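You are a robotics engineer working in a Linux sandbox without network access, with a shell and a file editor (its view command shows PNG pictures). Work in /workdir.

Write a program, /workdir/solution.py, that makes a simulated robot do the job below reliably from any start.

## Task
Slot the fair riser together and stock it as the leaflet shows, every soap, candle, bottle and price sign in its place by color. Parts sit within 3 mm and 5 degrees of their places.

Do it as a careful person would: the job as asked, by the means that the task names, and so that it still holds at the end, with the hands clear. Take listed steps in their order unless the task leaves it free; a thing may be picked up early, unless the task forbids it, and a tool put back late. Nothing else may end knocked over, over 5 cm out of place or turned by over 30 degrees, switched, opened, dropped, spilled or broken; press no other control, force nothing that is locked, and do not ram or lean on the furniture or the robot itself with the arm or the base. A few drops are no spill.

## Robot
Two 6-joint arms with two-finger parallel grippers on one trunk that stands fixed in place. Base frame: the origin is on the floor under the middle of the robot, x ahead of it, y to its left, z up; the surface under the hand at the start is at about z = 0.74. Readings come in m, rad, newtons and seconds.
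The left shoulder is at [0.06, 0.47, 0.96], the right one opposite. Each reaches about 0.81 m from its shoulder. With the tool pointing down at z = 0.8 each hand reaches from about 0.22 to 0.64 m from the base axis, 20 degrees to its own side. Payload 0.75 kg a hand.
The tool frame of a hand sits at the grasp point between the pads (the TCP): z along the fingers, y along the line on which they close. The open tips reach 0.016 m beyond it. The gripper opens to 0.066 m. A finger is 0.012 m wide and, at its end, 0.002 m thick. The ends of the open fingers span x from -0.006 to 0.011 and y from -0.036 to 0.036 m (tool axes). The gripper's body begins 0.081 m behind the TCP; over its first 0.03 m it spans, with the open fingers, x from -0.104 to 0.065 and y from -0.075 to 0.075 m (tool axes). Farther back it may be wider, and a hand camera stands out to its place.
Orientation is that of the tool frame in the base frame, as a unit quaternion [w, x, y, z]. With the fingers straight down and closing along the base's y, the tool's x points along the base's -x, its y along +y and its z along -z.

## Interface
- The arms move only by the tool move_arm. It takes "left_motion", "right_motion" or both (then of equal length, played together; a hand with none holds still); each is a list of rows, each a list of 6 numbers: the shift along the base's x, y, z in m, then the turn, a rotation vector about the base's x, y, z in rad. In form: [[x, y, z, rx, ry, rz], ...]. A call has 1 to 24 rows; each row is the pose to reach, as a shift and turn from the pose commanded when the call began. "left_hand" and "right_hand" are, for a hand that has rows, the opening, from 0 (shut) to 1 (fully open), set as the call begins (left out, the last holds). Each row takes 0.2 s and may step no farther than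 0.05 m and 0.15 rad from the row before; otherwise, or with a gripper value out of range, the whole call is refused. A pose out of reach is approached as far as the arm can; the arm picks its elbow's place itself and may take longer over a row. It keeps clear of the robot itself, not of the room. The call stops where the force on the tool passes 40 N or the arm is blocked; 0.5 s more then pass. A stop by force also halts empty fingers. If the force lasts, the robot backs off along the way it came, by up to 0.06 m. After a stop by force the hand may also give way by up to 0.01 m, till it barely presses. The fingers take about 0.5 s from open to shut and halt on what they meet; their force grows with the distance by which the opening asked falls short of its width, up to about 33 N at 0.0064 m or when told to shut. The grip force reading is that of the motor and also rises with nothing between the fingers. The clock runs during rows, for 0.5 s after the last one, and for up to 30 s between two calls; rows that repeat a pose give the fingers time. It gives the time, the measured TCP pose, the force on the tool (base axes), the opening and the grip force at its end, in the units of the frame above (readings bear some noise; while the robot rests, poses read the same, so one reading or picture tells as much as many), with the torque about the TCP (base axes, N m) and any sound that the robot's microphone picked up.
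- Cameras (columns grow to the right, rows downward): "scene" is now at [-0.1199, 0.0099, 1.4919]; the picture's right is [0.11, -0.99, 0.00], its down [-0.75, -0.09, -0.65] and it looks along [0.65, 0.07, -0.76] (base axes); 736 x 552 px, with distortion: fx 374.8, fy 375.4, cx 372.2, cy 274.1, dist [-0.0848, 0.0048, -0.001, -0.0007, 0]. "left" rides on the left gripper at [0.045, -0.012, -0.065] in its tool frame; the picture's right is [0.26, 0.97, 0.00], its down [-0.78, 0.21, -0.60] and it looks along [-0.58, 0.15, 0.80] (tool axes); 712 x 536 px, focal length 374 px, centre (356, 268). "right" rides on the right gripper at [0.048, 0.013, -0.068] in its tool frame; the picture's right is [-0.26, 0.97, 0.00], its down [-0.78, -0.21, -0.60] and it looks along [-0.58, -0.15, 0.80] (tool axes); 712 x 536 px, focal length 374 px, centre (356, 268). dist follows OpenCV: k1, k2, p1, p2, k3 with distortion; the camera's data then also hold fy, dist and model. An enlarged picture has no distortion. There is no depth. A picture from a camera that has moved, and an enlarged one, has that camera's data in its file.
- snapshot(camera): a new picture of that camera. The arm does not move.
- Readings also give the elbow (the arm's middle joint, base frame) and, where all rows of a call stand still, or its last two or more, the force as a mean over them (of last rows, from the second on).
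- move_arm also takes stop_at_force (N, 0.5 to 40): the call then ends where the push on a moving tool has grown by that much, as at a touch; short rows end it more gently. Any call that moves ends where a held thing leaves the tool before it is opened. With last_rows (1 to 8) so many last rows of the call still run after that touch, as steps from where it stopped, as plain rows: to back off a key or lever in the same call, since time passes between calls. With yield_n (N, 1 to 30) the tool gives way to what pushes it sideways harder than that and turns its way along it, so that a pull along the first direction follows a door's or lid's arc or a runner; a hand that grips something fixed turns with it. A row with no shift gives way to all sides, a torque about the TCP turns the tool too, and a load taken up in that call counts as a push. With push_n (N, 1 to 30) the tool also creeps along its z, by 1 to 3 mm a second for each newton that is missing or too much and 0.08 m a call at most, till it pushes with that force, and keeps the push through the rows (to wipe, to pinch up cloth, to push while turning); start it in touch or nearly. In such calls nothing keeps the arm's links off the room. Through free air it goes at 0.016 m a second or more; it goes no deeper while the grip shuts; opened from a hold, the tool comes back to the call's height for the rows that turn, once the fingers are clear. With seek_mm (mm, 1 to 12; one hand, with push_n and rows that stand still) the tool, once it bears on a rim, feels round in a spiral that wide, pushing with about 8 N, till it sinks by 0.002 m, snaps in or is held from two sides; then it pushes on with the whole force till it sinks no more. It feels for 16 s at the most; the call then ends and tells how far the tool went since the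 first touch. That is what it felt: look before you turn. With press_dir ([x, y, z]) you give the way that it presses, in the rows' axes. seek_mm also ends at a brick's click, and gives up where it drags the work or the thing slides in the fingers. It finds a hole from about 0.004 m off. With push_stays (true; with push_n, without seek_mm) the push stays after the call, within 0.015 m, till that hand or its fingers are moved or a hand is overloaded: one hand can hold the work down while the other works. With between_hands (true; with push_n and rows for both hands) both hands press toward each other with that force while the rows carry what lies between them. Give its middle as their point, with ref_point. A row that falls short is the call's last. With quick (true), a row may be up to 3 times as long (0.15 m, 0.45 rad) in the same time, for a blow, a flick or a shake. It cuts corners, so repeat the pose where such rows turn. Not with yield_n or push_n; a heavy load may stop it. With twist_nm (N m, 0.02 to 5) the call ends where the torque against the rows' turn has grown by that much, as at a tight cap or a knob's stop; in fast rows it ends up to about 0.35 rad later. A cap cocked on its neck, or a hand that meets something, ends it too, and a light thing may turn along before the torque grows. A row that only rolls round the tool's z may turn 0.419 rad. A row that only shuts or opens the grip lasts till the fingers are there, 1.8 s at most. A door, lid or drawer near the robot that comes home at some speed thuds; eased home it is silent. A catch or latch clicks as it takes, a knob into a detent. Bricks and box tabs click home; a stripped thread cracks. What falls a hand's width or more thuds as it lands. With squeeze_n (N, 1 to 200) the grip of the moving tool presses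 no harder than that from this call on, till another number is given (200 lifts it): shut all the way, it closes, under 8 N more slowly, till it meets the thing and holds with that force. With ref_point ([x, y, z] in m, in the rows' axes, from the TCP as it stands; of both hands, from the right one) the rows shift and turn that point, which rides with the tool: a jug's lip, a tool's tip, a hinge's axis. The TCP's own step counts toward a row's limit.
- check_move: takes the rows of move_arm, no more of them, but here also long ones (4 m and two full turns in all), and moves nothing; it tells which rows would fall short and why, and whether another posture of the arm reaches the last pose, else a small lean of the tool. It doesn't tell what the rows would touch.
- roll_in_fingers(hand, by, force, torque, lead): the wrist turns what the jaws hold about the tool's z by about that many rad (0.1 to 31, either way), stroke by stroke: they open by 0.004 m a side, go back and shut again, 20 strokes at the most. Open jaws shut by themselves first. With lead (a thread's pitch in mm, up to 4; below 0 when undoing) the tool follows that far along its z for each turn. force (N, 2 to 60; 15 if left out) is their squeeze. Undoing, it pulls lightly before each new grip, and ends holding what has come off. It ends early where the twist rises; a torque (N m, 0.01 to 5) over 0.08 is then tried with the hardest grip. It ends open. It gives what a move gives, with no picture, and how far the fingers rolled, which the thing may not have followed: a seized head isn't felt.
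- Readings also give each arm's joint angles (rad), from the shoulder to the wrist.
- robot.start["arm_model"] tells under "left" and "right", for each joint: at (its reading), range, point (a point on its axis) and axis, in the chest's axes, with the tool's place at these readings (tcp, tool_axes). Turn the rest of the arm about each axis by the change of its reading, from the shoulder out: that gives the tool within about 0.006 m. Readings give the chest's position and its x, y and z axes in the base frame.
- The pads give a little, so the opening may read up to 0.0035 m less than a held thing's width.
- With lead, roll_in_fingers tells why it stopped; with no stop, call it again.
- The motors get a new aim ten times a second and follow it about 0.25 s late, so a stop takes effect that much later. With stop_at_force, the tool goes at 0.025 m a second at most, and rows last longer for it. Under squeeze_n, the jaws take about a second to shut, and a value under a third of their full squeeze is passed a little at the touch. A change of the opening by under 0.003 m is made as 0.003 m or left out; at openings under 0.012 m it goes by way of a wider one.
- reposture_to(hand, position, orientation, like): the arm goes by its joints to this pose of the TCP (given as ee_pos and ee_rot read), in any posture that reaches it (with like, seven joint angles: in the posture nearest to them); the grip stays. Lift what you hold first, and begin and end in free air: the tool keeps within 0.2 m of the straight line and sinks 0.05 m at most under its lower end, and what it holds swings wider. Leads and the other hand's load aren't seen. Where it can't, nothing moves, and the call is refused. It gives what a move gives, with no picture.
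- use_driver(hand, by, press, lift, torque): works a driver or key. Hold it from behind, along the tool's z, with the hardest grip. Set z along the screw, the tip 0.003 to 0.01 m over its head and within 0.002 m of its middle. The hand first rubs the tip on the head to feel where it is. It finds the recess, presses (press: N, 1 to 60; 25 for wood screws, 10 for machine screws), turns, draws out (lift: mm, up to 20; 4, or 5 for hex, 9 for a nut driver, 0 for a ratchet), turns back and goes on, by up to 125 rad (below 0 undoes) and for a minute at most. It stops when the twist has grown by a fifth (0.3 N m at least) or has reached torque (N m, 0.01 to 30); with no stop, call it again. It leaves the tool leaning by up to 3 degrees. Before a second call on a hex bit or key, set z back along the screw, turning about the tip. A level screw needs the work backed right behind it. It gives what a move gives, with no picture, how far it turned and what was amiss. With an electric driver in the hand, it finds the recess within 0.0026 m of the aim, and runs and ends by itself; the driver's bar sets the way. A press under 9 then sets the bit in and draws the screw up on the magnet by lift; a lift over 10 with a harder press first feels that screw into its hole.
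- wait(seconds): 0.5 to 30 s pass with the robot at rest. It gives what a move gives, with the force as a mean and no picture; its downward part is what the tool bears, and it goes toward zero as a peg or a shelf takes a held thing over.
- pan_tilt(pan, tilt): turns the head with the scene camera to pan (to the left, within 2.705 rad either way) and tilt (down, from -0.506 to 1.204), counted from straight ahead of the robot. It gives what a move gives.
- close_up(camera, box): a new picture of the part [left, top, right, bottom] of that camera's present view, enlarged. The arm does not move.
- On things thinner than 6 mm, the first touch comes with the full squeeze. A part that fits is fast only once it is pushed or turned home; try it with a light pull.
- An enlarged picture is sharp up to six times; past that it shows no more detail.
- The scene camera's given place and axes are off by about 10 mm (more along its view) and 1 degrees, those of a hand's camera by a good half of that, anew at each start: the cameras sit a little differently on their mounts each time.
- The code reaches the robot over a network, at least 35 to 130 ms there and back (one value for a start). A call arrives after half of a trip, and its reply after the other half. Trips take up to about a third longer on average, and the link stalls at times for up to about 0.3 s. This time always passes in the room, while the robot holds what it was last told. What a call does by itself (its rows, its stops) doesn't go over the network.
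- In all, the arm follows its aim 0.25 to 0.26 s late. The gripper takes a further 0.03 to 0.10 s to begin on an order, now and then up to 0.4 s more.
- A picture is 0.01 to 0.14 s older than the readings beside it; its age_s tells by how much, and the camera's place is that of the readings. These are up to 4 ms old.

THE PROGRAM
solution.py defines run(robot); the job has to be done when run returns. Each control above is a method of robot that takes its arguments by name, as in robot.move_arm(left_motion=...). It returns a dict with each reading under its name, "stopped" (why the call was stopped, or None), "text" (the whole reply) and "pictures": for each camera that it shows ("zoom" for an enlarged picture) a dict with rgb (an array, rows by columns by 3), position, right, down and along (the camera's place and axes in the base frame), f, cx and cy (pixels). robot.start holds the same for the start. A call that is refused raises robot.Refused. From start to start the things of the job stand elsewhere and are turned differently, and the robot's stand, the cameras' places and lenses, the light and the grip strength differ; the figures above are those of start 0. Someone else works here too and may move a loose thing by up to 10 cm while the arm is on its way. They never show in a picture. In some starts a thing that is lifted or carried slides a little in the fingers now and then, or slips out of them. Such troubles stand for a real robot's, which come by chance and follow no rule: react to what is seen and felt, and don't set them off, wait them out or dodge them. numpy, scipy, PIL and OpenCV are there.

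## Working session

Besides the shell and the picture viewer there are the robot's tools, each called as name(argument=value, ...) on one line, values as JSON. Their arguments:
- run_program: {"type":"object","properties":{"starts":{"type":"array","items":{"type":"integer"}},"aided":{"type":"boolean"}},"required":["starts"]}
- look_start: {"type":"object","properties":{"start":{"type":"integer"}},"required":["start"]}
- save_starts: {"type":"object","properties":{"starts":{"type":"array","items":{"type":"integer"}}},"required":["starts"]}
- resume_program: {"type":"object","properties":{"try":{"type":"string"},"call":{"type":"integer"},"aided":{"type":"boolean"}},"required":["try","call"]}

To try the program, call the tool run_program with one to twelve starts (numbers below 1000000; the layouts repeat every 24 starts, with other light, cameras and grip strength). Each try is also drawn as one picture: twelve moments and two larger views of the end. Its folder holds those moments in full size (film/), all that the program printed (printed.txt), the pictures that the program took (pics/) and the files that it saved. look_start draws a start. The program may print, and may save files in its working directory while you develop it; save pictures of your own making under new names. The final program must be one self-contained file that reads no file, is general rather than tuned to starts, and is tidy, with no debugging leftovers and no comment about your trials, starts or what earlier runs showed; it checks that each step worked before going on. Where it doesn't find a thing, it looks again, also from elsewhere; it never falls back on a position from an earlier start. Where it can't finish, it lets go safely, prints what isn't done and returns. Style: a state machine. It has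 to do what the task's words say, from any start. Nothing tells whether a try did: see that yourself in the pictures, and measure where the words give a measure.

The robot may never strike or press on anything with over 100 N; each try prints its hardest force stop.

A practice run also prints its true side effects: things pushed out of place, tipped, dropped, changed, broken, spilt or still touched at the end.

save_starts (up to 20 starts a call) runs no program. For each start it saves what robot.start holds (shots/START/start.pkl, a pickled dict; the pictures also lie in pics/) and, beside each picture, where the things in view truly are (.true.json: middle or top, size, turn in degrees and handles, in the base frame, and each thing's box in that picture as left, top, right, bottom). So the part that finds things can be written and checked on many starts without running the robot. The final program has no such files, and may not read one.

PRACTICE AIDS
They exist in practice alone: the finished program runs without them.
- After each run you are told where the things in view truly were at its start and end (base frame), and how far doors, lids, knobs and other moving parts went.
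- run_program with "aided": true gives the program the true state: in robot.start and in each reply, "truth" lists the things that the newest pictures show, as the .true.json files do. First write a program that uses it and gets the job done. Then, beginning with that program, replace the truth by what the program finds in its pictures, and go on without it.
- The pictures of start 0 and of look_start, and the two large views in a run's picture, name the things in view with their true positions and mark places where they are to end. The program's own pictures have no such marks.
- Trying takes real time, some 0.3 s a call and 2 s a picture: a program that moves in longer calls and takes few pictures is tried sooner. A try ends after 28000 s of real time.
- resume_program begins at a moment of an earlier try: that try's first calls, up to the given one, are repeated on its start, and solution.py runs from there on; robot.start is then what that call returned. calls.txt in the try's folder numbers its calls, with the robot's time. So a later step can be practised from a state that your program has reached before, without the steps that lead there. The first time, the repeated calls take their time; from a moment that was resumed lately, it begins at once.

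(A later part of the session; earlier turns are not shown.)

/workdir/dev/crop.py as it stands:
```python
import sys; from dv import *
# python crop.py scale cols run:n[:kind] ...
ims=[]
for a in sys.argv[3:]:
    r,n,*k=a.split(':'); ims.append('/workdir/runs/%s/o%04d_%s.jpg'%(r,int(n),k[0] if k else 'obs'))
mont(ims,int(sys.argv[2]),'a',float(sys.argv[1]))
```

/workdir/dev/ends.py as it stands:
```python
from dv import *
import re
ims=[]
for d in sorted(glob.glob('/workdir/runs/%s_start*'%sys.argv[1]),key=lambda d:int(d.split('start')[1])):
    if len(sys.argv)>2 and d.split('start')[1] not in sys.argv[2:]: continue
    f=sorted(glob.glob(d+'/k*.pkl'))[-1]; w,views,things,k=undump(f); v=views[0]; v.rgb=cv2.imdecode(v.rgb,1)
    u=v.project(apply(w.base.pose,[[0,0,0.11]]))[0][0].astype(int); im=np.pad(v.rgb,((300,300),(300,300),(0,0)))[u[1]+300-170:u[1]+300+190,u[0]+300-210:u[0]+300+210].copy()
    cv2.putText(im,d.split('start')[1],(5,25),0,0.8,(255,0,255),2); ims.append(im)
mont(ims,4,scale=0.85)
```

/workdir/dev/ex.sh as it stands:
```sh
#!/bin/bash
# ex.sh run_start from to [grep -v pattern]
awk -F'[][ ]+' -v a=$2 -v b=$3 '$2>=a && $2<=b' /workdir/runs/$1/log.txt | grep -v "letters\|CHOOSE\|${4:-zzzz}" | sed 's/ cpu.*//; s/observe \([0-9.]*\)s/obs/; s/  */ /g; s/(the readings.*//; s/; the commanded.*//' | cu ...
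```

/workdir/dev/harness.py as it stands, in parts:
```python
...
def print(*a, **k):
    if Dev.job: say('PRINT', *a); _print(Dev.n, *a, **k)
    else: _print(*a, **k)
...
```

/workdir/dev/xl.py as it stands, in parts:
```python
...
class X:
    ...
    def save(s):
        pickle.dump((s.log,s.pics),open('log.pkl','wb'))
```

```bash
cd /workdir/dev; W=250 bash ex.sh 035_start37 278 328 | grep -v "settle\|move l 13"; python crop.py 0.5 1 035_start37:312 035_start37:314 035_start37:327
```

```text
[ 283 510] obs q0.79 n1 S:0.80/580 key 0.82/127 l:0.81/287 key 0.87/41 header(-1.1 0.3 -1.3 |0.1 0.1 -0.0) left(-1.0 0.2 -1.1 |0.1 0.1 -0.1)
[ 283 510] to seat (-1.5 0.5 42.8 |0.0 0.4 -0.0) misfit 1.58
[ 285 518] INSERT header left 
[ 286 520] nudge -11.0 (0.7 0.2 -1.4 |-0.1 -1.1 -0.1) F [13.9, -0.5, 3.0]
[ 288 520] obs q0.79 n1 S:0.80/585 key 0.85/127 l:0.84/339 key 0.89/48 header(0.8 -0.2 1.4 |0.0 -0.2 0.1) left(0.6 -0.3 1.4 |-0.0 -0.1 0.1)
[ 288 520] to seat (2.0 -0.6 42.2 |-0.1 -1.3 0.1) misfit 2.18
[ 288 520] WITHDRAW header left 
[ 289 522] move l 4 (1.9 -1.1 0.4 |-0.3 -0.5 0.0) F [2.9, -1.3, 0.8] w 5.1
[ 291 522] obs q0.68 n1 S:0.81/569 key 0.85/128 l:0.69/314 key 0.79/44 header(-0.0 -0.5 1.0 |0.2 -0.2 -0.2) left side(0.2 -2.4 -0.0 |-0.0 0.0 0.0) right side(0.6 -2.5 0.1 |-0.1 0.1 0.1) left(-0.6 0.1 -1.0 |0.1 -0.1 -0.1) base(0.2 -2.4 0.0 |-0.0 0.0 0
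[ 291 522] to seat (3.9 -0.4 55.8 |-0.2 -2.1 -0.2) misfit 4.42
[ 291 522] ALIGN header left 
[ 295 530] obs q0.79 n1 S:0.80/572 key 0.83/128 l:0.80/288 key 0.90/42 header(-1.4 0.2 -2.1 |-0.1 0.4 0.2) left side(0.6 1.6 0.1 |0.0 -0.0 -0.1) right side(-0.1 1.6 -0.1 |0.0 -0.0 -0.1) left(-0.8 -0.4 -0.9 |-0.1 0.1 0.0) base(0.3 1.5 0.0 |0.0 -0.0 -0
[ 295 530] to seat (-1.7 0.1 45.1 |0.2 0.3 0.3) misfit 2.45
[ 302 549] obs q0.76 n1 S:0.81/570 key 0.86/126 l:0.78/294 key 0.89/43 header(-0.8 0.6 -1.5 |0.2 0.1 -0.1) left(-0.6 0.5 -1.0 |0.1 0.1 -0.1)
[ 302 549] to seat (-1.1 0.6 48.7 |0.3 -0.7 -0.2) misfit 1.51
[ 309 575] INSERT header left 
[ 310 578] nudge -12.4 (3.7 -0.5 -3.9 |-0.1 -0.8 0.0) F [6.3, -0.1, 0.9]
[ 312 578] obs q0.80 n1 S:0.83/558 key 0.91/97 l:0.81/324 key 0.87/45 header(0.7 -0.1 0.9 |-0.7 -0.3 0.5) left(0.1 0.5 0.6 |0.1 -0.1 0.0)
[ 312 578] to seat (-1.8 -0.3 19.8 |-0.3 2.6 -0.1) misfit 1.99
[ 312 578] WITHDRAW header left 
[ 314 578] obs q0.81 n1 S:0.82/566 key 0.89/98 l:0.84/309 key 0.88/42 header(-0.1 -0.6 -3.4 |-1.4 0.1 0.1) left side(-0.4 -0.2 0.0 |0.1 -0.0 0.0) left(0.1 0.3 -3.5 |0.1 0.1 0.0)
[ 314 578] to seat (-1.7 -0.6 16.3 |-1.7 2.6 -0.1) misfit 1.89
[ 314 578] ALIGN header left 
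[ 318 586] obs q0.65 n3 S:0.81/576 key 0.87/110 l:0.68/349 key 0.92/46 header(-0.7 0.1 4.6 |0.0 0.4 -0.9) right side(0.1 0.2 -0.3 |-0.0 -0.1 0.1) left(-0.6 -1.0 2.0 |0.0 -0.1 -0.0)
[ 318 586] to seat (-12.2 0.3 22.1 |0.5 4.1 -1.7) misfit 16.31
[ 327 612] observe FAILED [0.4 0.37 0.44 0.44 0.45 0.45 0.47 0.47 0.47 0.47 0.47 0.47]
[ 327 612] observe FAILED [0.47 0.47]
[ 327 612] PRINT align: the header is not seen in the hand
[ 327 612] RECOVER header left 
[ 327 612] INSPECT header left 
```

View /workdir/v/a.png

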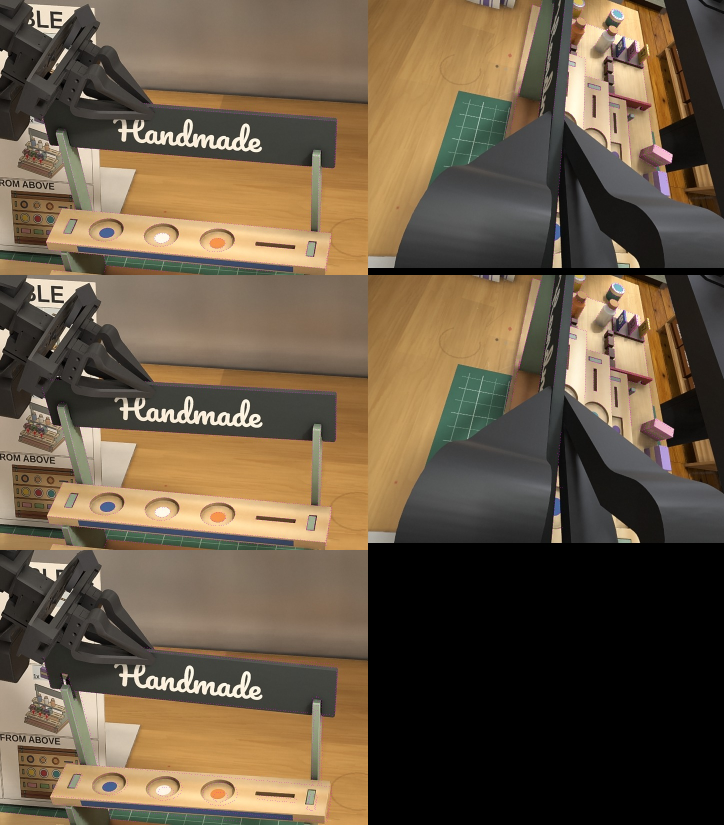

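```bash
cd /workdir/dev; W=130 bash ex.sh 035_start37 257 326 | grep  "move l\|APPROACH\|pick"; cat > t24.py <<'E'
from dv import *
L=pickle.load(open('/workdir/runs/035_start37/moves.pkl','rb'))
for i,(side,q0,goal,aim,q,lean,b,free,rest,load) in enumerate(L):
    if load=='header' and i<400: print(i,side,np.round(goal,3),'err',np.round((q-goal)*1e3),'bias',np.round(b*1e3))
E
python t24.py | head -26
```

```text
[ 257 448] pick ('left', 'cost 6.3', 'at [-40. 0. 49.] z [ 0.87 -0. -0.5 ] y [-0. -1. 0.]') 0.1s
[ 257 448] APPROACH header left at [-40. 0. 49.] z [ 0.87 -0. -0.5 ] y [-0. -1. 0.]
[ 259 457] move l 1 (-1.6 -0.1 -0.1 |0.0 -0.0 -0.1) F [-4.5, 12.2, 5.2] w 66.0
[ 262 460] move l 4 (-0.0 -0.3 -0.0 |0.0 -0.0 -0.3) F [-4.4, 11.7, 5.6] w 20.1
[ 263 462] move l 5 (0.4 0.4 0.1 |0.0 0.1 -0.2) F [-6.0, 12.1, 4.6] w 20.1
[ 265 464] move l 6 (-0.3 -0.5 -0.4 |0.1 0.1 -0.0) F [-4.8, 10.0, 5.3] w 20.1
[ 267 468] move l 7 (0.4 1.4 -2.0 |0.1 0.0 0.4) F [6.3, -16.7, -9.5] w 5.1
[ 270 481] move l 9 (0.6 4.3 1.9 |-0.2 0.1 0.4) F [-6.9, 0.7, -0.7] w 5.1
[ 273 486] move l 13 (-0.7 -0.5 -0.7 |0.1 0.3 -0.2) F [18.5, -1.2, -0.4] w 5.1
[ 274 490] move l 13 (-0.0 -0.4 -1.4 |0.0 -0.1 0.1) F [28.5, -0.8, 1.3] w 5.1
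[ 277 494] move l 13 (-0.4 -0.5 1.2 |0.1 -0.1 -0.2) F [21.2, -1.6, 0.1] w 5.1
[ 278 498] move l 13 (-0.9 -0.1 -2.1 |0.0 0.2 0.0) F [4.1, -0.1, -2.6] w 5.1
[ 279 502] move l 13 (-0.9 -0.6 -0.3 |-0.0 0.2 -0.1) F [-2.1, 0.0, -4.8] w 5.1
[ 280 506] move l 13 (-0.2 0.0 8.2 |-0.0 -0.9 0.1) F [6.3, 1.0, -0.7] w 5.1
[ 281 510] move l 13 (0.3 0.2 -1.1 |-0.1 0.3 0.0) F [1.3, 0.8, -3.2] w 5.1
[ 284 514] move l 13 (-0.9 0.2 0.2 |0.1 0.2 -0.2) F [-5.9, 0.5, -3.7] w 5.1
[ 285 518] move l 13 (0.0 -0.2 -2.8 |-0.0 -0.0 0.0) F [-2.0, 1.3, -5.0] w 5.1
[ 289 522] move l 4 (1.9 -1.1 0.4 |-0.3 -0.5 0.0) F [2.9, -1.3, 0.8] w 5.1
[ 292 527] move l 13 (0.4 -0.3 -1.6 |-0.3 0.1 0.0) F [6.9, -0.5, -3.1] w 5.1
[ 293 530] move l 13 (-0.2 0.8 2.6 |0.4 -0.1 -0.0) F [-4.9, 1.5, -4.4] w 5.1
[ 296 535] move l 13 (-1.2 0.3 12.7 |0.2 -0.9 0.2) F [-6.0, 1.3, 0.7] w 5.1
[ 297 538] move l 13 (0.8 -0.8 -5.3 |0.0 0.1 -0.1) F [17.3, -0.1, -1.8] w 5.1
[ 298 542] move l 13 (-0.5 -0.5 2.4 |-0.1 0.2 -0.0) F [-3.5, 0.4, -2.5] w 5.1
[ 299 545] move l 13 (-0.9 0.3 0.6 |-0.1 -0.1 0.0) F [-3.9, 1.8, -4.3] w 5.1
[ 300 549] move l 13 (-0.7 -0.2 5.2 |0.1 -0.7 -0.1) F [3.7, 1.4, 1.6] w 5.1
[ 303 553] move l 13 (1.8 -0.1 -18.8 |0.0 1.5 -0.1) F [5.2, 0.2, -1.0] w 5.1
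[ 304 556] move l 13 (-1.1 -3.2 -7.6 |0.2 1.2 -0.1) F [-11.7, 1.2, -0.9] w 5.1
[ 305 560] move l 13 (0.2 0.7 -17.2 |0.2 1.5 -0.1) F [10.2, 0.3, -0.3] w 5.1
[ 306 564] move l 13 (-1.6 0.7 -10.9 |0.0 2.2 -0.2) F [3.5, 0.8, 2.4] w 5.1
[ 307 568] move l 13 (-2.2 0.7 -15.4 |0.2 2.8 -0.3) F [6.2, 0.3, 1.0] w 5.1
[ 308 571] move l 13 (-3.3 0.8 -18.3 |0.3 3.2 -0.5) F [-3.1, 1.0, -0.8] w 5.1
[ 309 575] move l 13 (-3.2 0.8 -22.0 |0.5 3.7 -0.6) F [-7.4, 1.8, -1.6] w 5.1
[ 315 582] move l 13 (-4.2 0.7 -11.9 |0.2 2.3 -0.7) F [-6.1, 1.4, 1.5] w 5.1
[ 316 586] move l 13 (-3.6 -0.2 -26.2 |0.4 3.6 -0.9) F [16.5, -1.0, -1.1] w 5.1
[ 319 590] move l 13 (-3.4 -2.2 -24.4 |0.3 4.0 -0.7) F [-1.8, -0.8, -3.0] w 5.1
[ 320 594] move l 13 (-3.2 0.3 -14.7 |0.2 2.6 -0.8) F [-7.7, 0.4, -1.4] w 5.1
[ 321 598] move l 13 (-0.0 1.9 -24.5 |0.1 2.9 -0.4) F [15.8, -1.8, -2.7] w 5.1
[ 322 601] move l 13 (-3.3 0.2 -24.9 |0.4 3.6 -0.7) F [1.5, 0.7, -3.3] w 5.1
[ 323 605] move l 13 (-3.0 -0.7 -25.7 |0.3 3.2 -1.1) F [14.9, -0.3, -0.7] w 5.1
[ 324 608] move l 13 (-0.9 2.3 -24.4 |0.5 3.5 -0.2) F [-1.9, -0.4, -3.4] w 5.1
[ 325 612] move l 13 (-3.7 -0.1 -9.6 |0.0 2.0 -0.8) F [-7.3, -0.1, 1.5] w 5.1
105 left [ 1.18  0.88  1.26 -1.25  1.02 -1.24] err [-1.  4. -0.  1.  4.  4.] bias [-1.  1. -3.  1.  4.  1.]
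106 left [0.08 0.85 0.59 1.08 1.62 1.69] err [-8. -6.  7.  3.  1.  0.] bias [-1.  1. -3.  1.  4.  1.]
107 left [0.07 0.98 0.4  1.09 1.66 1.73] err [  1.   7. -12.  -1.   7.   8.] bias [ 3.  4. -3. -0.  3.  1.]
108 left [0.07 0.96 0.44 1.09 1.64 1.71] err [  1.  -7.  18.  -1.  -8. -10.] bias [ 2. -1.  7.  1. -3. -6.]
109 left [0.07 0.98 0.41 1.09 1.65 1.72] err [  1.   6. -17.  -2.   7.   7.] bias [ 2.  1.  1.  1.  0. -3.]
110 left [0.07 0.98 0.41 1.09 1.65 1.72] err [  0. -14.  34.  -1.  -9. -14.] bias [ 2. -1.  6.  2. -2. -5.]
111 left [0.07 0.98 0.41 1.09 1.65 1.72] err [ 1. -6. 12.  0. -2. -3.] bias [ 1.  4. -6.  2.  1. -0.]
112 left [0.07 0.98 0.41 1.09 1.65 1.72] err [  0.  -7. -14.  -1.   1.   6.] bias [  1.   6. -10.   2.   1.   1.]
113 left [0.07 0.98 0.41 1.09 1.65 1.72] err [-1.  7. -8.  2.  3.  6.] bias [ 1.  9. -5.  2.  1. -1.]
114 left [0.07 1.   0.36 1.09 1.66 1.74] err [-0.  3. -7.  0.  7.  4.] bias [ 1.  7. -2.  1. -0. -3.]
115 left [0.07 1.   0.36 1.09 1.66 1.74] err [  0. -13.  36.  -1. -12. -20.] bias [ 1.  5.  0.  1. -3. -5.]
116 left [0.07 1.   0.34 1.09 1.66 1.75] err [  1.  26. -50.   5.   5.  14.] bias [  1.  10. -12.   1.   2.   2.]
117 left [0.07 1.   0.37 1.1  1.66 1.75] err [-0. -2. 12.  4. -6. -7.] bias [  1.  10. -12.   1.   2.   2.]
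118 left [0.07 0.99 0.41 1.1  1.65 1.73] err [ -0.   9. -30.  -6.  12.  17.] bias [  1.  12. -22.  -2.   6.   8.]
119 left [0.07 1.04 0.28 1.1  1.68 1.77] err [  0.   9. -63.  -2.  16.  35.] bias [  2.   9. -12.   0.   2.   2.]
120 left [0.07 1.04 0.28 1.1  1.68 1.77] err [ 1.  6.  6. -1. -4. -9.] bias [  1.   6.  11.   1.  -4. -10.]
121 left [0.07 1.04 0.28 1.1  1.68 1.77] err [  1.  26. -60.   4.  17.  32.] bias [ 1.  3.  9.  1. -2. -7.]
122 left [0.07 1.04 0.28 1.1  1.68 1.77] err [ -1. -33.  64.  -1. -17. -30.] bias [  1.  -6.  30.  -0.  -8. -19.]
123 left [0.07 1.04 0.28 1.1  1.68 1.77] err [  1. -10.   1.  -2.  -1.  -3.] bias [ 1.  6.  7. -0. -2. -8.]
124 left [0.07 1.08 0.2  1.1  1.7  1.81] err [ -0.  -6.  78.  -2. -21. -40.] bias [ 1.  9.  7.  1. -2. -7.]
125 left [0.07 1.08 0.2  1.1  1.7  1.81] err [  6. -23.  71.  -5. -16. -22.] bias [  1.  11. -20.   1.   5.   7.]
126 left [0.07 1.08 0.2  1.1  1.7  1.81] err [ -1. -40. 137.  -6. -32. -64.] bias [ -1.  20. -30.   3.  11.  15.]
127 left [0.07 1.08 0.2  1.1  1.7  1.81] err [ -1. -18.  75.   2.  -5. -19.] bias [ -1.  30. -30.   5.  22.  30.]
128 left [0.07 1.08 0.2  1.1  1.7  1.81] err [ -1. -25. 104.   0. -10. -29.] bias [ -0.  30. -30.   5.  24.  30.]
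129 left [0.07 1.08 0.2  1.1  1.7  1.81] err [ -1. -34. 130.  -1. -12. -40.] bias [ -0.  30. -30.   5.  27.  30.]
130 left [0.07 1.08 0.2  1.1  1.7  1.81] err [ -1.  -9.  91.  -2.   2. -20.] bias [  0.  30. -30.   5.  30.  30.]
```

```bash
cd /workdir/dev; W=150 bash ex.sh 035_start69 690 800 "move\|settle" | grep -v "move\|settle" | head -64
```

```text
[ 693 1194] obs q0.71 n3 S:0.79/532 key 0.77/60 r:0.72/308 key 0.69/41 blue sign(0.0 -0.3 -0.0 |-0.2 -0.3 -0.2) bottle shelf(0.1 0.1 0.1 |-0.0 -0.1 -0
[ 693 1194] to seat (-0.3 -0.3 11.0 |-0.2 0.0 -0.2) misfit 0.38
[ 693 1194] INSERT blue sign right 
[ 694 1198] nudge -13.0 (-0.0 3.3 0.5 |1.3 -0.5 0.2) F [-8.5, -4.5, 12.6]
[ 696 1198] obs q0.66 n1 S:0.75/533 key 0.78/61 r:0.72/301 key 0.64/46 blue sign(0.2 -0.6 -0.4 |0.2 0.2 0.3) bottle shelf(0.2 2.1 0.0 |0.0 -0.0 0.0) b
[ 696 1198] to seat (-0.3 0.4 11.1 |1.3 -0.2 0.4) misfit 0.43
[ 696 1198] FEEL blue sign right 
[ 697 1215] TEXT ['the right tool went since the first touch: [-0.0007, 0.0047, -0.0002]']
[ 699 1215] obs q0.66 n1 S:0.72/503 key 0.80/60 r:0.71/280 key 0.62/41 blue sign(-0.2 -0.6 0.4 |-0.4 -0.4 -0.1) bottle shelf(0.3 3.2 -0.0 |-0.0 0.0 0.
[ 699 1215] to seat (-0.7 1.5 11.1 |1.5 -0.9 -0.9) misfit 1.51
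[ 699 1215] WITHDRAW blue sign right 
[ 702 1217] obs q0.63 n12 S:0.73/524 key 0.76/58 r:0.69/310 key 0.59/48 blue sign(-1.1 2.3 0.8 |0.3 0.6 0.0) bottle shelf(-0.3 -5.0 -0.0 |-0.0 -0.0 -0
[ 702 1217] to seat (-5.9 7.3 13.0 |0.3 0.7 -0.0) misfit 7.33
[ 702 1217] ALIGN blue sign right 
[ 706 1228] obs q0.65 n1 S:0.80/521 key 0.71/59 r:0.67/340 key 0.61/49 blue sign(0.8 -0.8 -0.3 |0.0 -0.2 -0.1) right(0.6 -0.1 0.1 |0.0 -0.0 -0.1)
[ 706 1228] to seat (-1.1 -1.7 11.3 |-0.7 -0.2 0.5) misfit 1.66
[ 713 1246] obs q0.65 n3 S:0.82/531 key 0.81/57 r:0.71/330 key 0.62/50 blue sign(0.1 -0.6 -0.4 |-0.2 -0.1 0.3)
[ 713 1246] to seat (-0.8 -1.0 11.0 |-0.8 -0.0 0.4) misfit 0.97
[ 720 1270] INSERT blue sign right 
[ 721 1273] nudge -12.5 (0.1 4.6 0.4 |1.2 -0.5 0.3) F [-6.0, -4.3, 15.1]
[ 723 1273] obs q0.62 n12 S:0.73/510 key 0.81/58 r:0.69/302 key 0.58/48 blue sign(0.4 -0.8 -0.1 |-0.1 -0.3 -0.3) bottle shelf(0.5 3.3 0.0 |-0.0 -0.0 -
[ 723 1273] to seat (-1.9 -0.1 10.8 |0.6 -0.7 0.4) misfit 2.08
[ 723 1273] FEEL blue sign right 
[ 724 1294] TEXT ['the right tool went since the first touch: [-0.0003, 0.0001, -0.0004]']
[ 726 1294] obs q0.71 n1 S:0.77/488 key 0.82/32 r:0.73/304 key 0.70/39 blue sign(-0.2 0.1 0.0 |-0.3 0.3 0.4) bottle shelf(-0.1 -1.9 -0.0 |0.0 -0.0 0.1
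[ 726 1294] to seat (-2.3 0.9 2.7 |0.3 0.1 -0.9) misfit 2.58
[ 726 1294] RELEASE blue sign right 
[ 730 1298] obs q0.68 n1 S:0.82/566 key 0.66/46 r:0.71/365 key 0.81/48 blue sign(-1.2 -0.3 3.1 |-0.1 0.7 -0.2) bottle shelf(-1.1 -2.5 -0.0 |-0.1 0.0 -
[ 730 1298] to seat (0.1 2.1 3.0 |-0.1 0.7 -0.0) misfit 2.14
[ 730 1298] PRINT release: the blue sign has not stayed in its place
[ 730 1298] RECOVER blue sign right 
[ 730 1298] REVIEW blue sign right 
[ 735 1305] obs q0.75 n1 S:0.85/817 
[ 735 1305] seek blsi 0.34 LY
[ 735 1305] LOCATE blue sign right 
[ 738 1310] obs q0.72 n1 r:0.72/402 right(-0.3 -1.4 0.0 |0.2 -0.2 0.1)
[ 738 1310] seek blsi 0.25
[ 738 1310] obs q0.72 n1 r:0.73/432 key 0.87/30 blue sign(-0.0 -0.0 0.0 |-0.0 -0.0 -0.0)
[ 738 1310] to seat (0.1 1.8 42.9 |178.1 -2.6 -0.3) misfit 43.76
[ 738 1310] PLAN blue sign right 
[ 738 1310] pick ('right', 'cost 9.4', 'at [-13. 0. 8.] z [0.97 0. 0.26] y [0. 1. 0.]') 0.3s
[ 738 1310] APPROACH blue sign right at [-13. 0. 8.] z [0.97 0. 0.26] y [0. 1. 0.]
[ 742 1320] obs q0.70 n1 r:0.71/392 key 0.86/43 blue sign(0.1 0.4 -0.3 |0.0 0.0 1.8)
[ 742 1320] to seat (0.2 2.2 42.6 |178.1 0.2 -0.3) misfit 44.14
[ 745 1324] obs q0.69 n1 r:0.70/370 key 0.83/47 blue sign(0.2 -0.6 -0.0 |-0.1 -0.1 0.7)
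[ 745 1324] to seat (0.4 1.6 42.5 |178.0 1.3 -0.1) misfit 43.56
[ 745 1324] GRASP blue sign right 
[ 748 1329] ROUTE blue sign right 
[ 748 1329] HAND_OVER blue sign right 
[ 749 1334] APPROACH blue sign left at [ 0. 7. 31.] z [ 0. -0.87 -0.5 ] y [-1. 0. 0.]
[ 752 1342] obs q0.79 n3 l:0.81/135 key 0.83/57 blue sign(-2.8 -2.4 0.1 |-5.7 3.1 0.3) left(0.5 0.2 0.7 |-0.0 0.1 0.1)
[ 755 1346] obs q0.75 n1 l:0.75/172 key 0.75/65 blue sign(0.9 -0.1 1.1 |1.3 -0.6 0.4) right(0.2 0.0 0.6 |0.1 -0.0 0.0)
[ 755 1346] GRASP blue sign left 
[ 760 1357] ROUTE blue sign left 
[ 760 1357] BRING blue sign left 
[ 763 1362] obs q0.77 n3 S:0.86/126 key 0.80/8 l:0.86/355 key 0.82/64 blue sign(-2.0 2.2 3.5 |1.4 -2.3 1.4) bottle shelf(-0.2 0.3 -0.0 |0.0 0.1 0.1) l
[ 763 1362] to seat (-14.2 0.4 38.8 |1.2 -2.3 1.2) misfit 14.63
[ 763 1362] ALIGN blue sign left 
[ 767 1369] obs q0.75 n1 S:0.87/134 key 0.94/8 l:0.86/319 key 0.75/65 blue sign(0.0 -0.1 0.4 |-0.2 -0.5 -0.1) bottle shelf(0.2 -0.3 -0.2 |0.1 0.1 0.0)
[ 767 1369] to seat (0.4 -0.4 11.4 |0.0 -0.8 -0.3) misfit 0.52
[ 772 1380] obs q0.76 n1 S:0.83/131 key 0.82/7 l:0.87/323 key 0.77/65 blue sign(0.4 -0.2 0.0 |-0.2 -0.3 -0.2)
[ 772 1380] to seat (0.6 0.3 11.5 |0.1 -0.3 -0.1) misfit 0.61
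[ 773 1384] INSERT blue sign left 
[ 774 1386] nudge -7.4 (0.0 -3.2 -1.3 |0.4 -1.0 -1.0) F [2.9, -8.1, 7.7]
```

```bash
cd /workdir/dev; W=150 bash ex.sh 035_start69 640 692 | grep "APPROACH\|to seat\|nudge\|INSERT\|FEEL\|WITH\|pick" | tail -22; ls ../runs/035_start69/o06[5-9]* | sed 's/.*\///' | tr '\n' ' '; python crop.py 0.62 1 035_start69:693 035_start69:696 035_start69:730
```

```text
[ 649 1103] nudge -8.0 (0.4 1.5 0.1 |0.8 -0.3 0.1) F [-5.4, -3.8, 10.6]
[ 651 1103] to seat (-0.1 1.0 11.4 |1.7 0.2 0.1) misfit 1.05
[ 651 1103] WITHDRAW blue sign right 
[ 654 1105] to seat (-1.0 1.5 16.8 |1.2 0.8 0.1) misfit 1.51
[ 658 1113] to seat (-0.4 -0.2 11.5 |-0.0 -0.0 -0.0) misfit 0.42
[ 658 1113] INSERT blue sign right 
[ 659 1116] nudge -13.5 (0.2 4.0 -0.3 |1.4 -0.1 0.1) F [-9.4, -6.8, 11.9]
[ 661 1116] to seat (-0.1 0.3 11.2 |1.3 -0.2 0.1) misfit 0.29
[ 661 1116] FEEL blue sign right 
[ 664 1134] to seat (-0.1 1.4 11.1 |1.9 -0.5 -0.4) misfit 1.43
[ 664 1134] WITHDRAW blue sign right 
[ 667 1136] to seat (-3.7 6.5 13.4 |0.7 0.7 0.0) misfit 6.46
[ 671 1143] to seat (-1.8 1.3 11.9 |-0.3 0.1 -0.0) misfit 1.81
[ 676 1154] to seat (-0.3 -0.2 12.8 |0.1 -0.0 -0.0) misfit 0.29
[ 676 1154] INSERT blue sign right 
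[ 677 1157] nudge -7.4 (0.0 1.0 -1.8 |0.6 0.2 -0.1) F [-6.5, -4.0, 8.2]
[ 679 1157] to seat (-0.3 -0.1 11.2 |0.8 0.0 -0.2) misfit 0.32
[ 679 1157] FEEL blue sign right 
[ 682 1174] to seat (-0.2 0.1 11.1 |1.3 -0.8 -0.2) misfit 0.24
[ 682 1174] WITHDRAW blue sign right 
[ 685 1180] to seat (-2.2 2.1 11.2 |0.1 0.7 -0.1) misfit 2.20
[ 689 1187] to seat (-0.1 0.6 11.1 |-0.4 0.3 0.1) misfit 0.64
o0651_obs.jpg o0654_obs.jpg o0658_obs.jpg o0661_obs.jpg o0664_obs.jpg o0667_obs.jpg o0671_obs.jpg o0676_obs.jpg o0679_obs.jpg o0682_obs.jpg o0685_obs.jpg o0689_obs.jpg o0693_obs.jpg o0696_obs.jpg o0699_obs.jpg 
```

View /workdir/v/a.png

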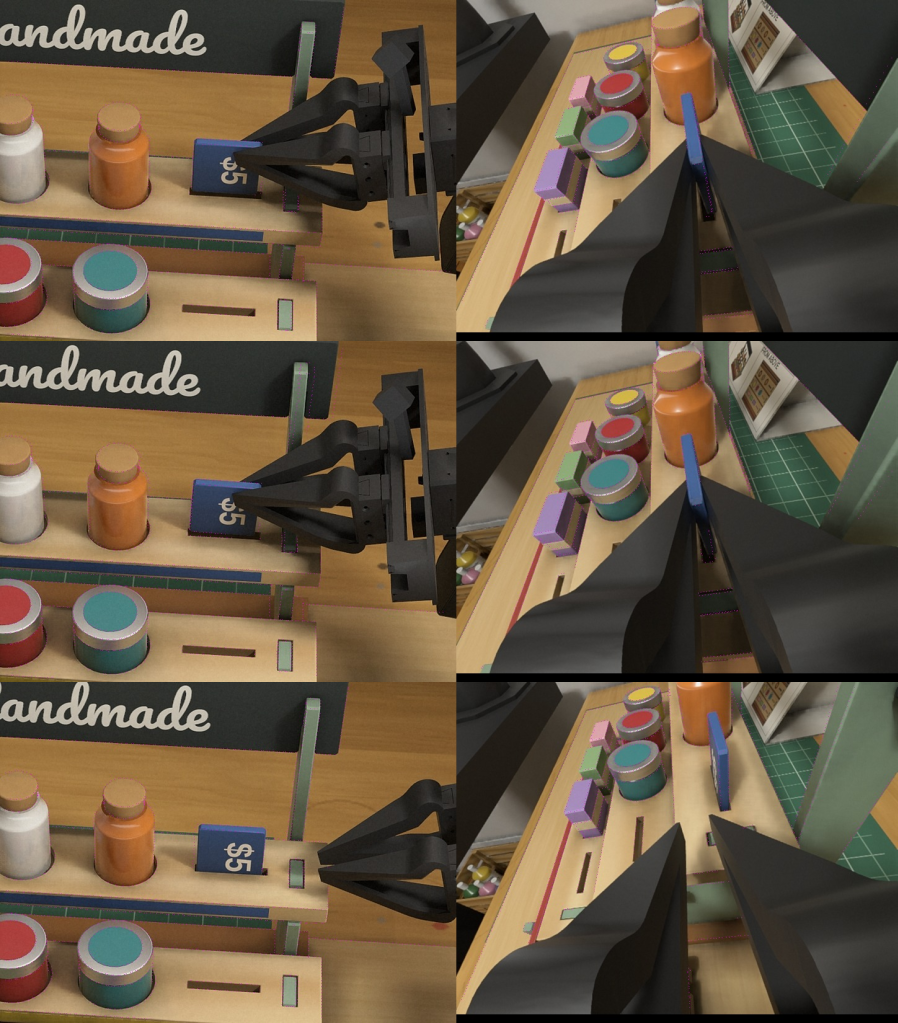

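```bash
cd /workdir/dev; grep -n "blsi\|blue sign" ../runs/035_start69/log.txt | grep -v "to seat" | sed 's/  */ /g' | cut -c1-200 | head -14; echo; grep -n "pisi\|pink sign" ../runs/035_start65/log.txt | grep -v "to seat" | sed 's/  */ /g'| cut -c1-200 | head -16; grep -n -A12 "def nearly_square" src/c_shapes.py
```

```text
3:[ 7 4] seek ba 0.82 lesi 0.66 risi 0.48 sosh 0.83 cash 0.76 bosh 0.83 he 0.41 ra 0.47 blbo 0.36 whbo 0.49 orbo 0.38 yeca 0.47 reca 0.35 teca 0.66 piso 0.51 grso 0.66 puso 0.65 blsi 0.38 yesi 0.43 pi
493:[ 391 658] seek blsi 0.37 MOVED 7
792:[ 621 1052] PLAN blue sign left cpu 119
794:[ 621 1052] APPROACH blue sign right at [ 0. 0. 31.] z [ 0. -0.71 -0.71] y [-1. 0. 0.] cpu 119
796:[ 624 1057] observe 0.8s q0.64 n12 r:0.65/196 key 0.68/59 blue sign(6.3 3.6 5.9 |0.1 -4.0 0.0) right(-1.2 -0.8 -0.6 |0.0 0.2 -0.1)
797:[ 624 1057] PLAN blue sign right cpu 120
799:[ 624 1057] APPROACH blue sign right at [ 0. 0. 31.] z [ 0. -0.71 -0.71] y [-1. 0. 0.] cpu 120
801:[ 627 1061] observe 0.1s q0.65 n1 r:0.66/195 key 0.69/56 blue sign(-0.3 0.7 0.4 |0.2 -0.0 -0.0)
804:[ 630 1064] observe 0.7s q0.59 n12 r:0.59/181 key 0.59/66 blue sign(-1.4 7.1 3.0 |3.7 2.4 -1.1)
805:[ 630 1064] seek blsi 0.24 LY MOVED 15
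806:[ 630 1064] observe 0.1s q0.60 n2 r:0.66/159 key 0.94/37 blue sign(-0.0 0.0 0.0 |0.0 -0.0 0.0)
808:[ 631 1069] PLAN blue sign right cpu 123
810:[ 631 1069] APPROACH blue sign right at [13. -0. 32.] z [-0.97 0. -0.26] y [0. 1. 0.] cpu 123
812:[ 634 1074] observe 0.1s q0.69 n1 r:0.70/139 key 0.75/37 blue sign(-0.2 0.9 -0.4 |0.2 0.1 -0.0) right(0.5 0.5 0.4 |0.1 -0.1 0.1)

2:[ 7 5] seek ba 0.79 lesi 0.72 risi 0.52 sosh 0.84 cash 0.81 bosh 0.83 he 0.39 ra 0.52 blbo 0.17 whbo 0.62 orbo 0.42 yeca 0.59 reca 0.51 teca 0.60 piso 0.54 grso 0.59 puso 0.66 blsi 0.42 yesi 0.44 pi
958:[ 728 1260] PLAN pink sign right cpu 141
960:[ 728 1260] APPROACH pink sign right at [ 0. 0. 32.] z [-0. 0. -1.] y [0. 1. 0.] cpu 142
962:[ 731 1266] observe 0.1s q0.69 n1 r:0.71/272 key 0.92/36 pink sign(0.7 0.7 0.3 |0.0 0.1 0.2) right(1.1 0.6 -1.7 |-0.0 -0.1 -0.0)
965:[ 734 1269] observe 0.1s q0.64 n1 r:0.69/212 key 0.88/46 pink sign(-0.3 0.1 0.2 |0.0 0.1 0.1) right(0.2 -0.0 0.4 |-0.1 0.1 -0.0)
966:[ 734 1269] GRASP pink sign right cpu 142
969:[ 737 1275] ROUTE pink sign right cpu 142
970:[ 737 1275] BRING pink sign right cpu 142
972:[ 740 1278] observe 0.4s q0.78 n1 S:0.78/535 key 0.84/42 r:0.81/238 key 0.85/51 pink sign(-1.2 0.6 1.0 |0.3 0.1 -0.1) soap shelf(-0.1 0.2 0.0 |-0.0 0.0 -0.1) right(-1.1 0.5 0.9 |0.1 0.1 0.0)
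974:[ 740 1278] ALIGN pink sign right cpu 142
979:[ 744 1286] observe 0.2s q0.74 n1 S:0.76/536 key 0.79/40 r:0.76/205 key 0.83/42 pink sign(-0.1 -0.1 0.3 |0.1 -0.1 0.0)
983:[ 747 1290] observe 0.2s q0.76 n1 S:0.76/527 key 0.78/40 r:0.79/206 key 0.83/43 pink sign(-0.1 0.0 -0.0 |-0.0 0.1 0.0)
985:[ 747 1290] INSERT pink sign right cpu 143
987:[ 750 1293] observe 1.3s q0.68 n5 S:0.74/472 key 0.57/11 r:0.76/194 key 0.77/34 pink sign(0.6 1.9 -4.3 |6.6 -6.2 -0.2)
989:[ 750 1293] WITHDRAW pink sign right cpu 144
991:[ 753 1296] observe 0.9s q0.67 n3 S:0.75/551 key 0.65/45 r:0.80/216 key 0.76/48 pink sign(-2.6 -1.8 -3.0 |-6.9 3.5 -0.0)
171:    def nearly_square(self):
172-        """Notes that a quarter turn about y hardly changes the outline."""
173-        self.lookalikes = np.array([np.eye(4), twist(np.r_[0, 0, 0, 90 * DEG * LEFT], self.centre)])
174-
175-    def set_feet(self, x0, x1):
176-        """The two ends of what has to be in line with the seat."""
177-        self.feet = np.outer((x0, x1), AHEAD) * MM
178-
179-    def pinch(self, places, axis, width, cost=0.0):
180-        """Places where the fingertips can close on the thing along an axis."""
181-        self.pinches += [(np.array(p) * MM, axis, width * MM, cost) for p in places]
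182-
183-    def wall(self, places, axis, width):
```

```bash
cd /workdir/dev; python crop.py 0.42 3 035_start69:621:seek 035_start69:624 035_start69:630 035_start69:634 2>&1 | tail -1;  python crop.py 0.45 3 035_start69:624 035_start69:630 035_start69:634; cp ../v/a.png ../v/b.png; python crop.py 0.5 1 035_start65:747 035_start65:750 035_start65:775; python - <<'E'
from PIL import Image
a,b=Image.open('/workdir/v/a.png'),Image.open('/workdir/v/b.png'); W=Image.new('RGB',(max(a.width,b.width),a.height+b.height)); W.paste(b,(0,0)); W.paste(a,(0,b.height)); W.save('/workdir/v/a.png')
E
W=150 bash ex.sh 035_start65 747 790 | grep "to seat\|nudge\|INSERT\|FEEL\|WITH\|pick\|seek\|PRINT\|TEXT\|RELE"
```

```text
[ 747 1290] to seat (0.3 0.1 11.4 |0.1 -0.0 0.1) misfit 0.34
[ 747 1290] INSERT pink sign right 
[ 748 1293] nudge -13.4 (0.0 0.8 -10.4 |0.1 -0.1 -0.1) F [5.1, 5.2, 9.2]
[ 750 1293] to seat (0.9 3.0 -3.3 |6.8 -6.4 -0.1) misfit 3.11
[ 750 1293] WITHDRAW pink sign right 
[ 753 1296] to seat (-1.3 1.8 17.4 |-0.2 -2.7 0.0) misfit 1.85
[ 757 1305] to seat (2.9 -1.1 11.6 |-0.7 -3.9 -0.5) misfit 3.11
[ 762 1318] to seat (0.6 0.4 14.9 |0.0 -1.3 -0.3) misfit 0.71
[ 765 1332] INSERT pink sign right 
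[ 766 1334] nudge -13.2 (0.0 0.3 -10.9 |0.0 -0.2 0.1) F [1.2, 1.3, 3.9]
[ 768 1334] to seat (0.3 0.7 4.3 |0.4 6.8 0.1) misfit 0.69
[ 768 1334] INSERT pink sign right 
[ 769 1340] nudge -6.3 (0.1 0.6 -3.3 |0.2 0.0 -0.2) F [3.0, 2.3, 9.4]
[ 771 1340] to seat (0.3 0.8 1.3 |0.3 7.0 0.0) misfit 0.82
[ 771 1340] RELEASE pink sign right 
[ 775 1344] to seat (4.3 0.4 0.8 |-0.3 1.2 -0.0) misfit 4.32
[ 775 1344] PRINT release: the pink sign has not stayed in its place
[ 782 1355] seek pisi 0.39 LY
[ 782 1355] to seat (1.4 19.9 23.2 |93.4 7.1 -3.5) misfit 42.04
[ 782 1355] pick ('right', 'cost 2.7', 'at [-13. 0. 32.] z [ 0.87 0. -0.5 ] y [ 0. -1. 0.]') 0.1s
[ 785 1360] to seat (2.5 19.6 23.2 |92.7 6.4 -5.8) misfit 41.63
[ 788 1363] to seat (2.4 19.2 22.3 |92.2 6.5 -6.3) misfit 41.02
```

View /workdir/v/a.png

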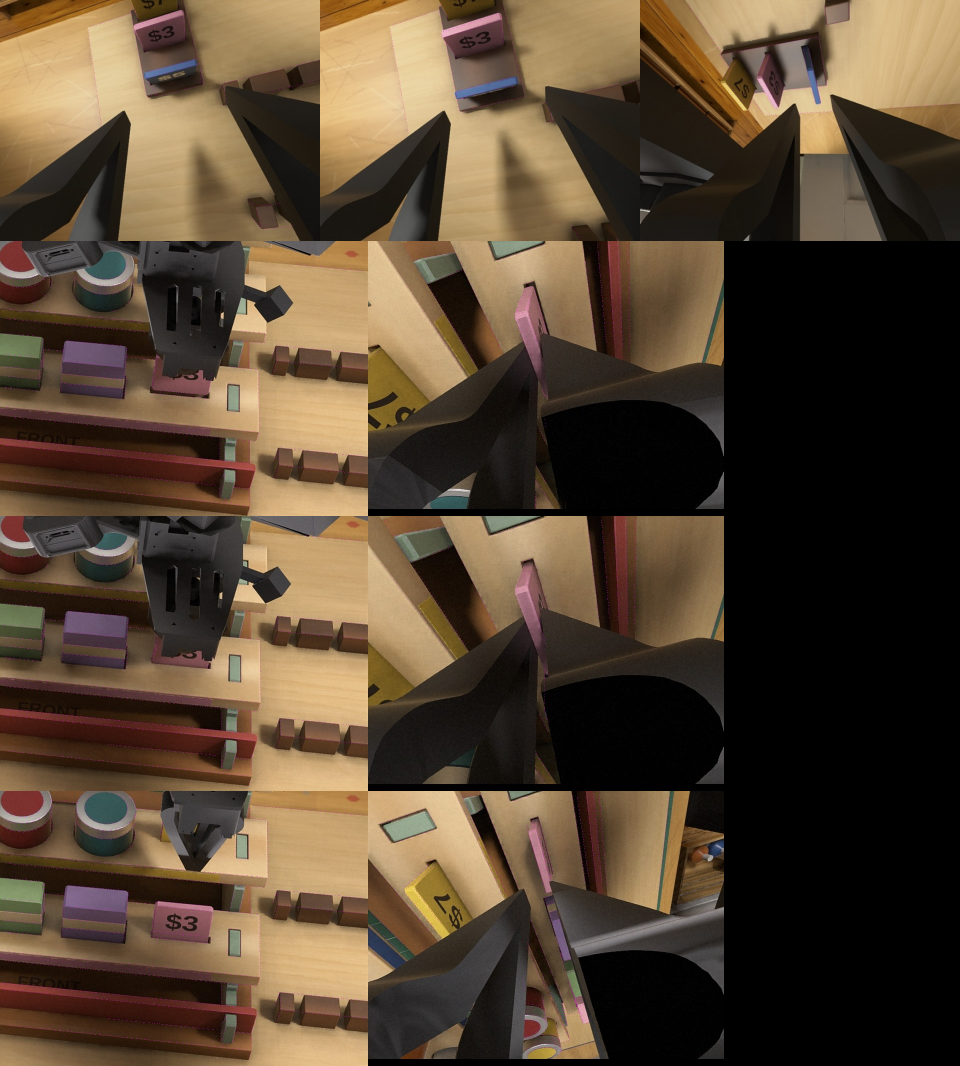

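```bash
cd /workdir/dev; python t13.py 035_start65:750 2>&1 | cut -c1-220 | tail -8; cat t13.py; python ends.py 035
```

```text
  q0.61 key 0.40/10 0.75/22 rest 0.75/484 0.75/154 paint 0.43/0.4 0.57/0.4 (3.7 0.2 -0.5 |7.7 -11.0 -1.4)
  q0.59 key 0.41/13 0.68/27 rest 0.74/462 0.76/159 paint 0.54/0.5 0.47/0.4 (-0.6 3.4 -6.3 |10.2 -4.0 0.2)
  q0.59 key 0.44/16 0.75/22 rest 0.75/464 0.76/159 paint 0.51/0.4 0.70/0.5 (0.1 -0.0 0.5 |0.4 0.0 -0.4)
  q0.59 key 0.43/16 0.73/22 rest 0.75/464 0.76/160 paint 0.51/0.4 0.70/0.5 (0.2 -0.1 0.5 |0.4 -0.1 -0.4)
  q0.58 key 0.41/15 0.74/21 rest 0.75/464 0.75/159 paint 0.52/0.4 0.69/0.5 (0.1 -0.0 0.6 |0.6 0.0 -0.5)
  q0.58 key 0.40/15 0.74/22 rest 0.75/462 0.75/160 paint 0.52/0.4 0.69/0.5 (0.1 -0.0 0.6 |0.6 0.0 -0.5)
  q0.58 key 0.42/15 0.74/21 rest 0.75/464 0.75/160 paint 0.51/0.4 0.69/0.5 (0.2 -0.0 0.5 |0.6 -0.2 -0.5)
  q0.57 key 0.40/15 0.76/22 rest 0.75/465 0.75/160 paint 0.52/0.4 0.69/0.5 (0.1 -0.0 0.6 |0.6 -0.1 -0.5)
# replay observe with details of each try: python t13.py run:n ...
from dv import *
import dv
REC=[]
q0=Fit.quality
def quality(self,keys):
    q=q0(self,keys); w=CUR[0]; rest=[t for t in self.things if t not in keys]
    pm=[]
    if keys:
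        for v in self.views:
            if v not in FD: FD[v]=Finder(v,w.bench,w.room,w.known())
            pm.append('%.2f/%.1f'%FD[v].paint_match(keys[0],w.known(but=keys[0])))
    REC.append('  q%.2f key %s rest %s paint %s %s'%(q,' '.join('%.2f/%.0f'%self.score(keys,v) for v in self.views),' '.join('%.2f/%.0f'%self.score(rest,v) for v in self.views),' '.join(pm),mm(difference(CUR[1],keys[0].pose)) if keys else ''))
    if DET: REC.append('      '+' '.join('%s:%s %.2f/%.0f'%('S' if not v.arm else 'h',t.name[:6],*self.score([t],v)) for v,t,n in self.groups))
    return q
Fit.quality=quality; CUR=[0,0]; FD={}; DET=int(os.environ.get('D',0))
for a in sys.argv[1:]:
    run,n=a.split(':'); w,views,loose,aa,k=fitcase(run,int(n)); CUR[:]=[w,loose[0].pose if loose else None]; REC.clear()
    r=w.observe(views,loose,*aa,**k); print(a,loose and loose[0].name,'%.2f'%r); print('\n'.join(REC[:int(os.environ.get('N',99))]))
```

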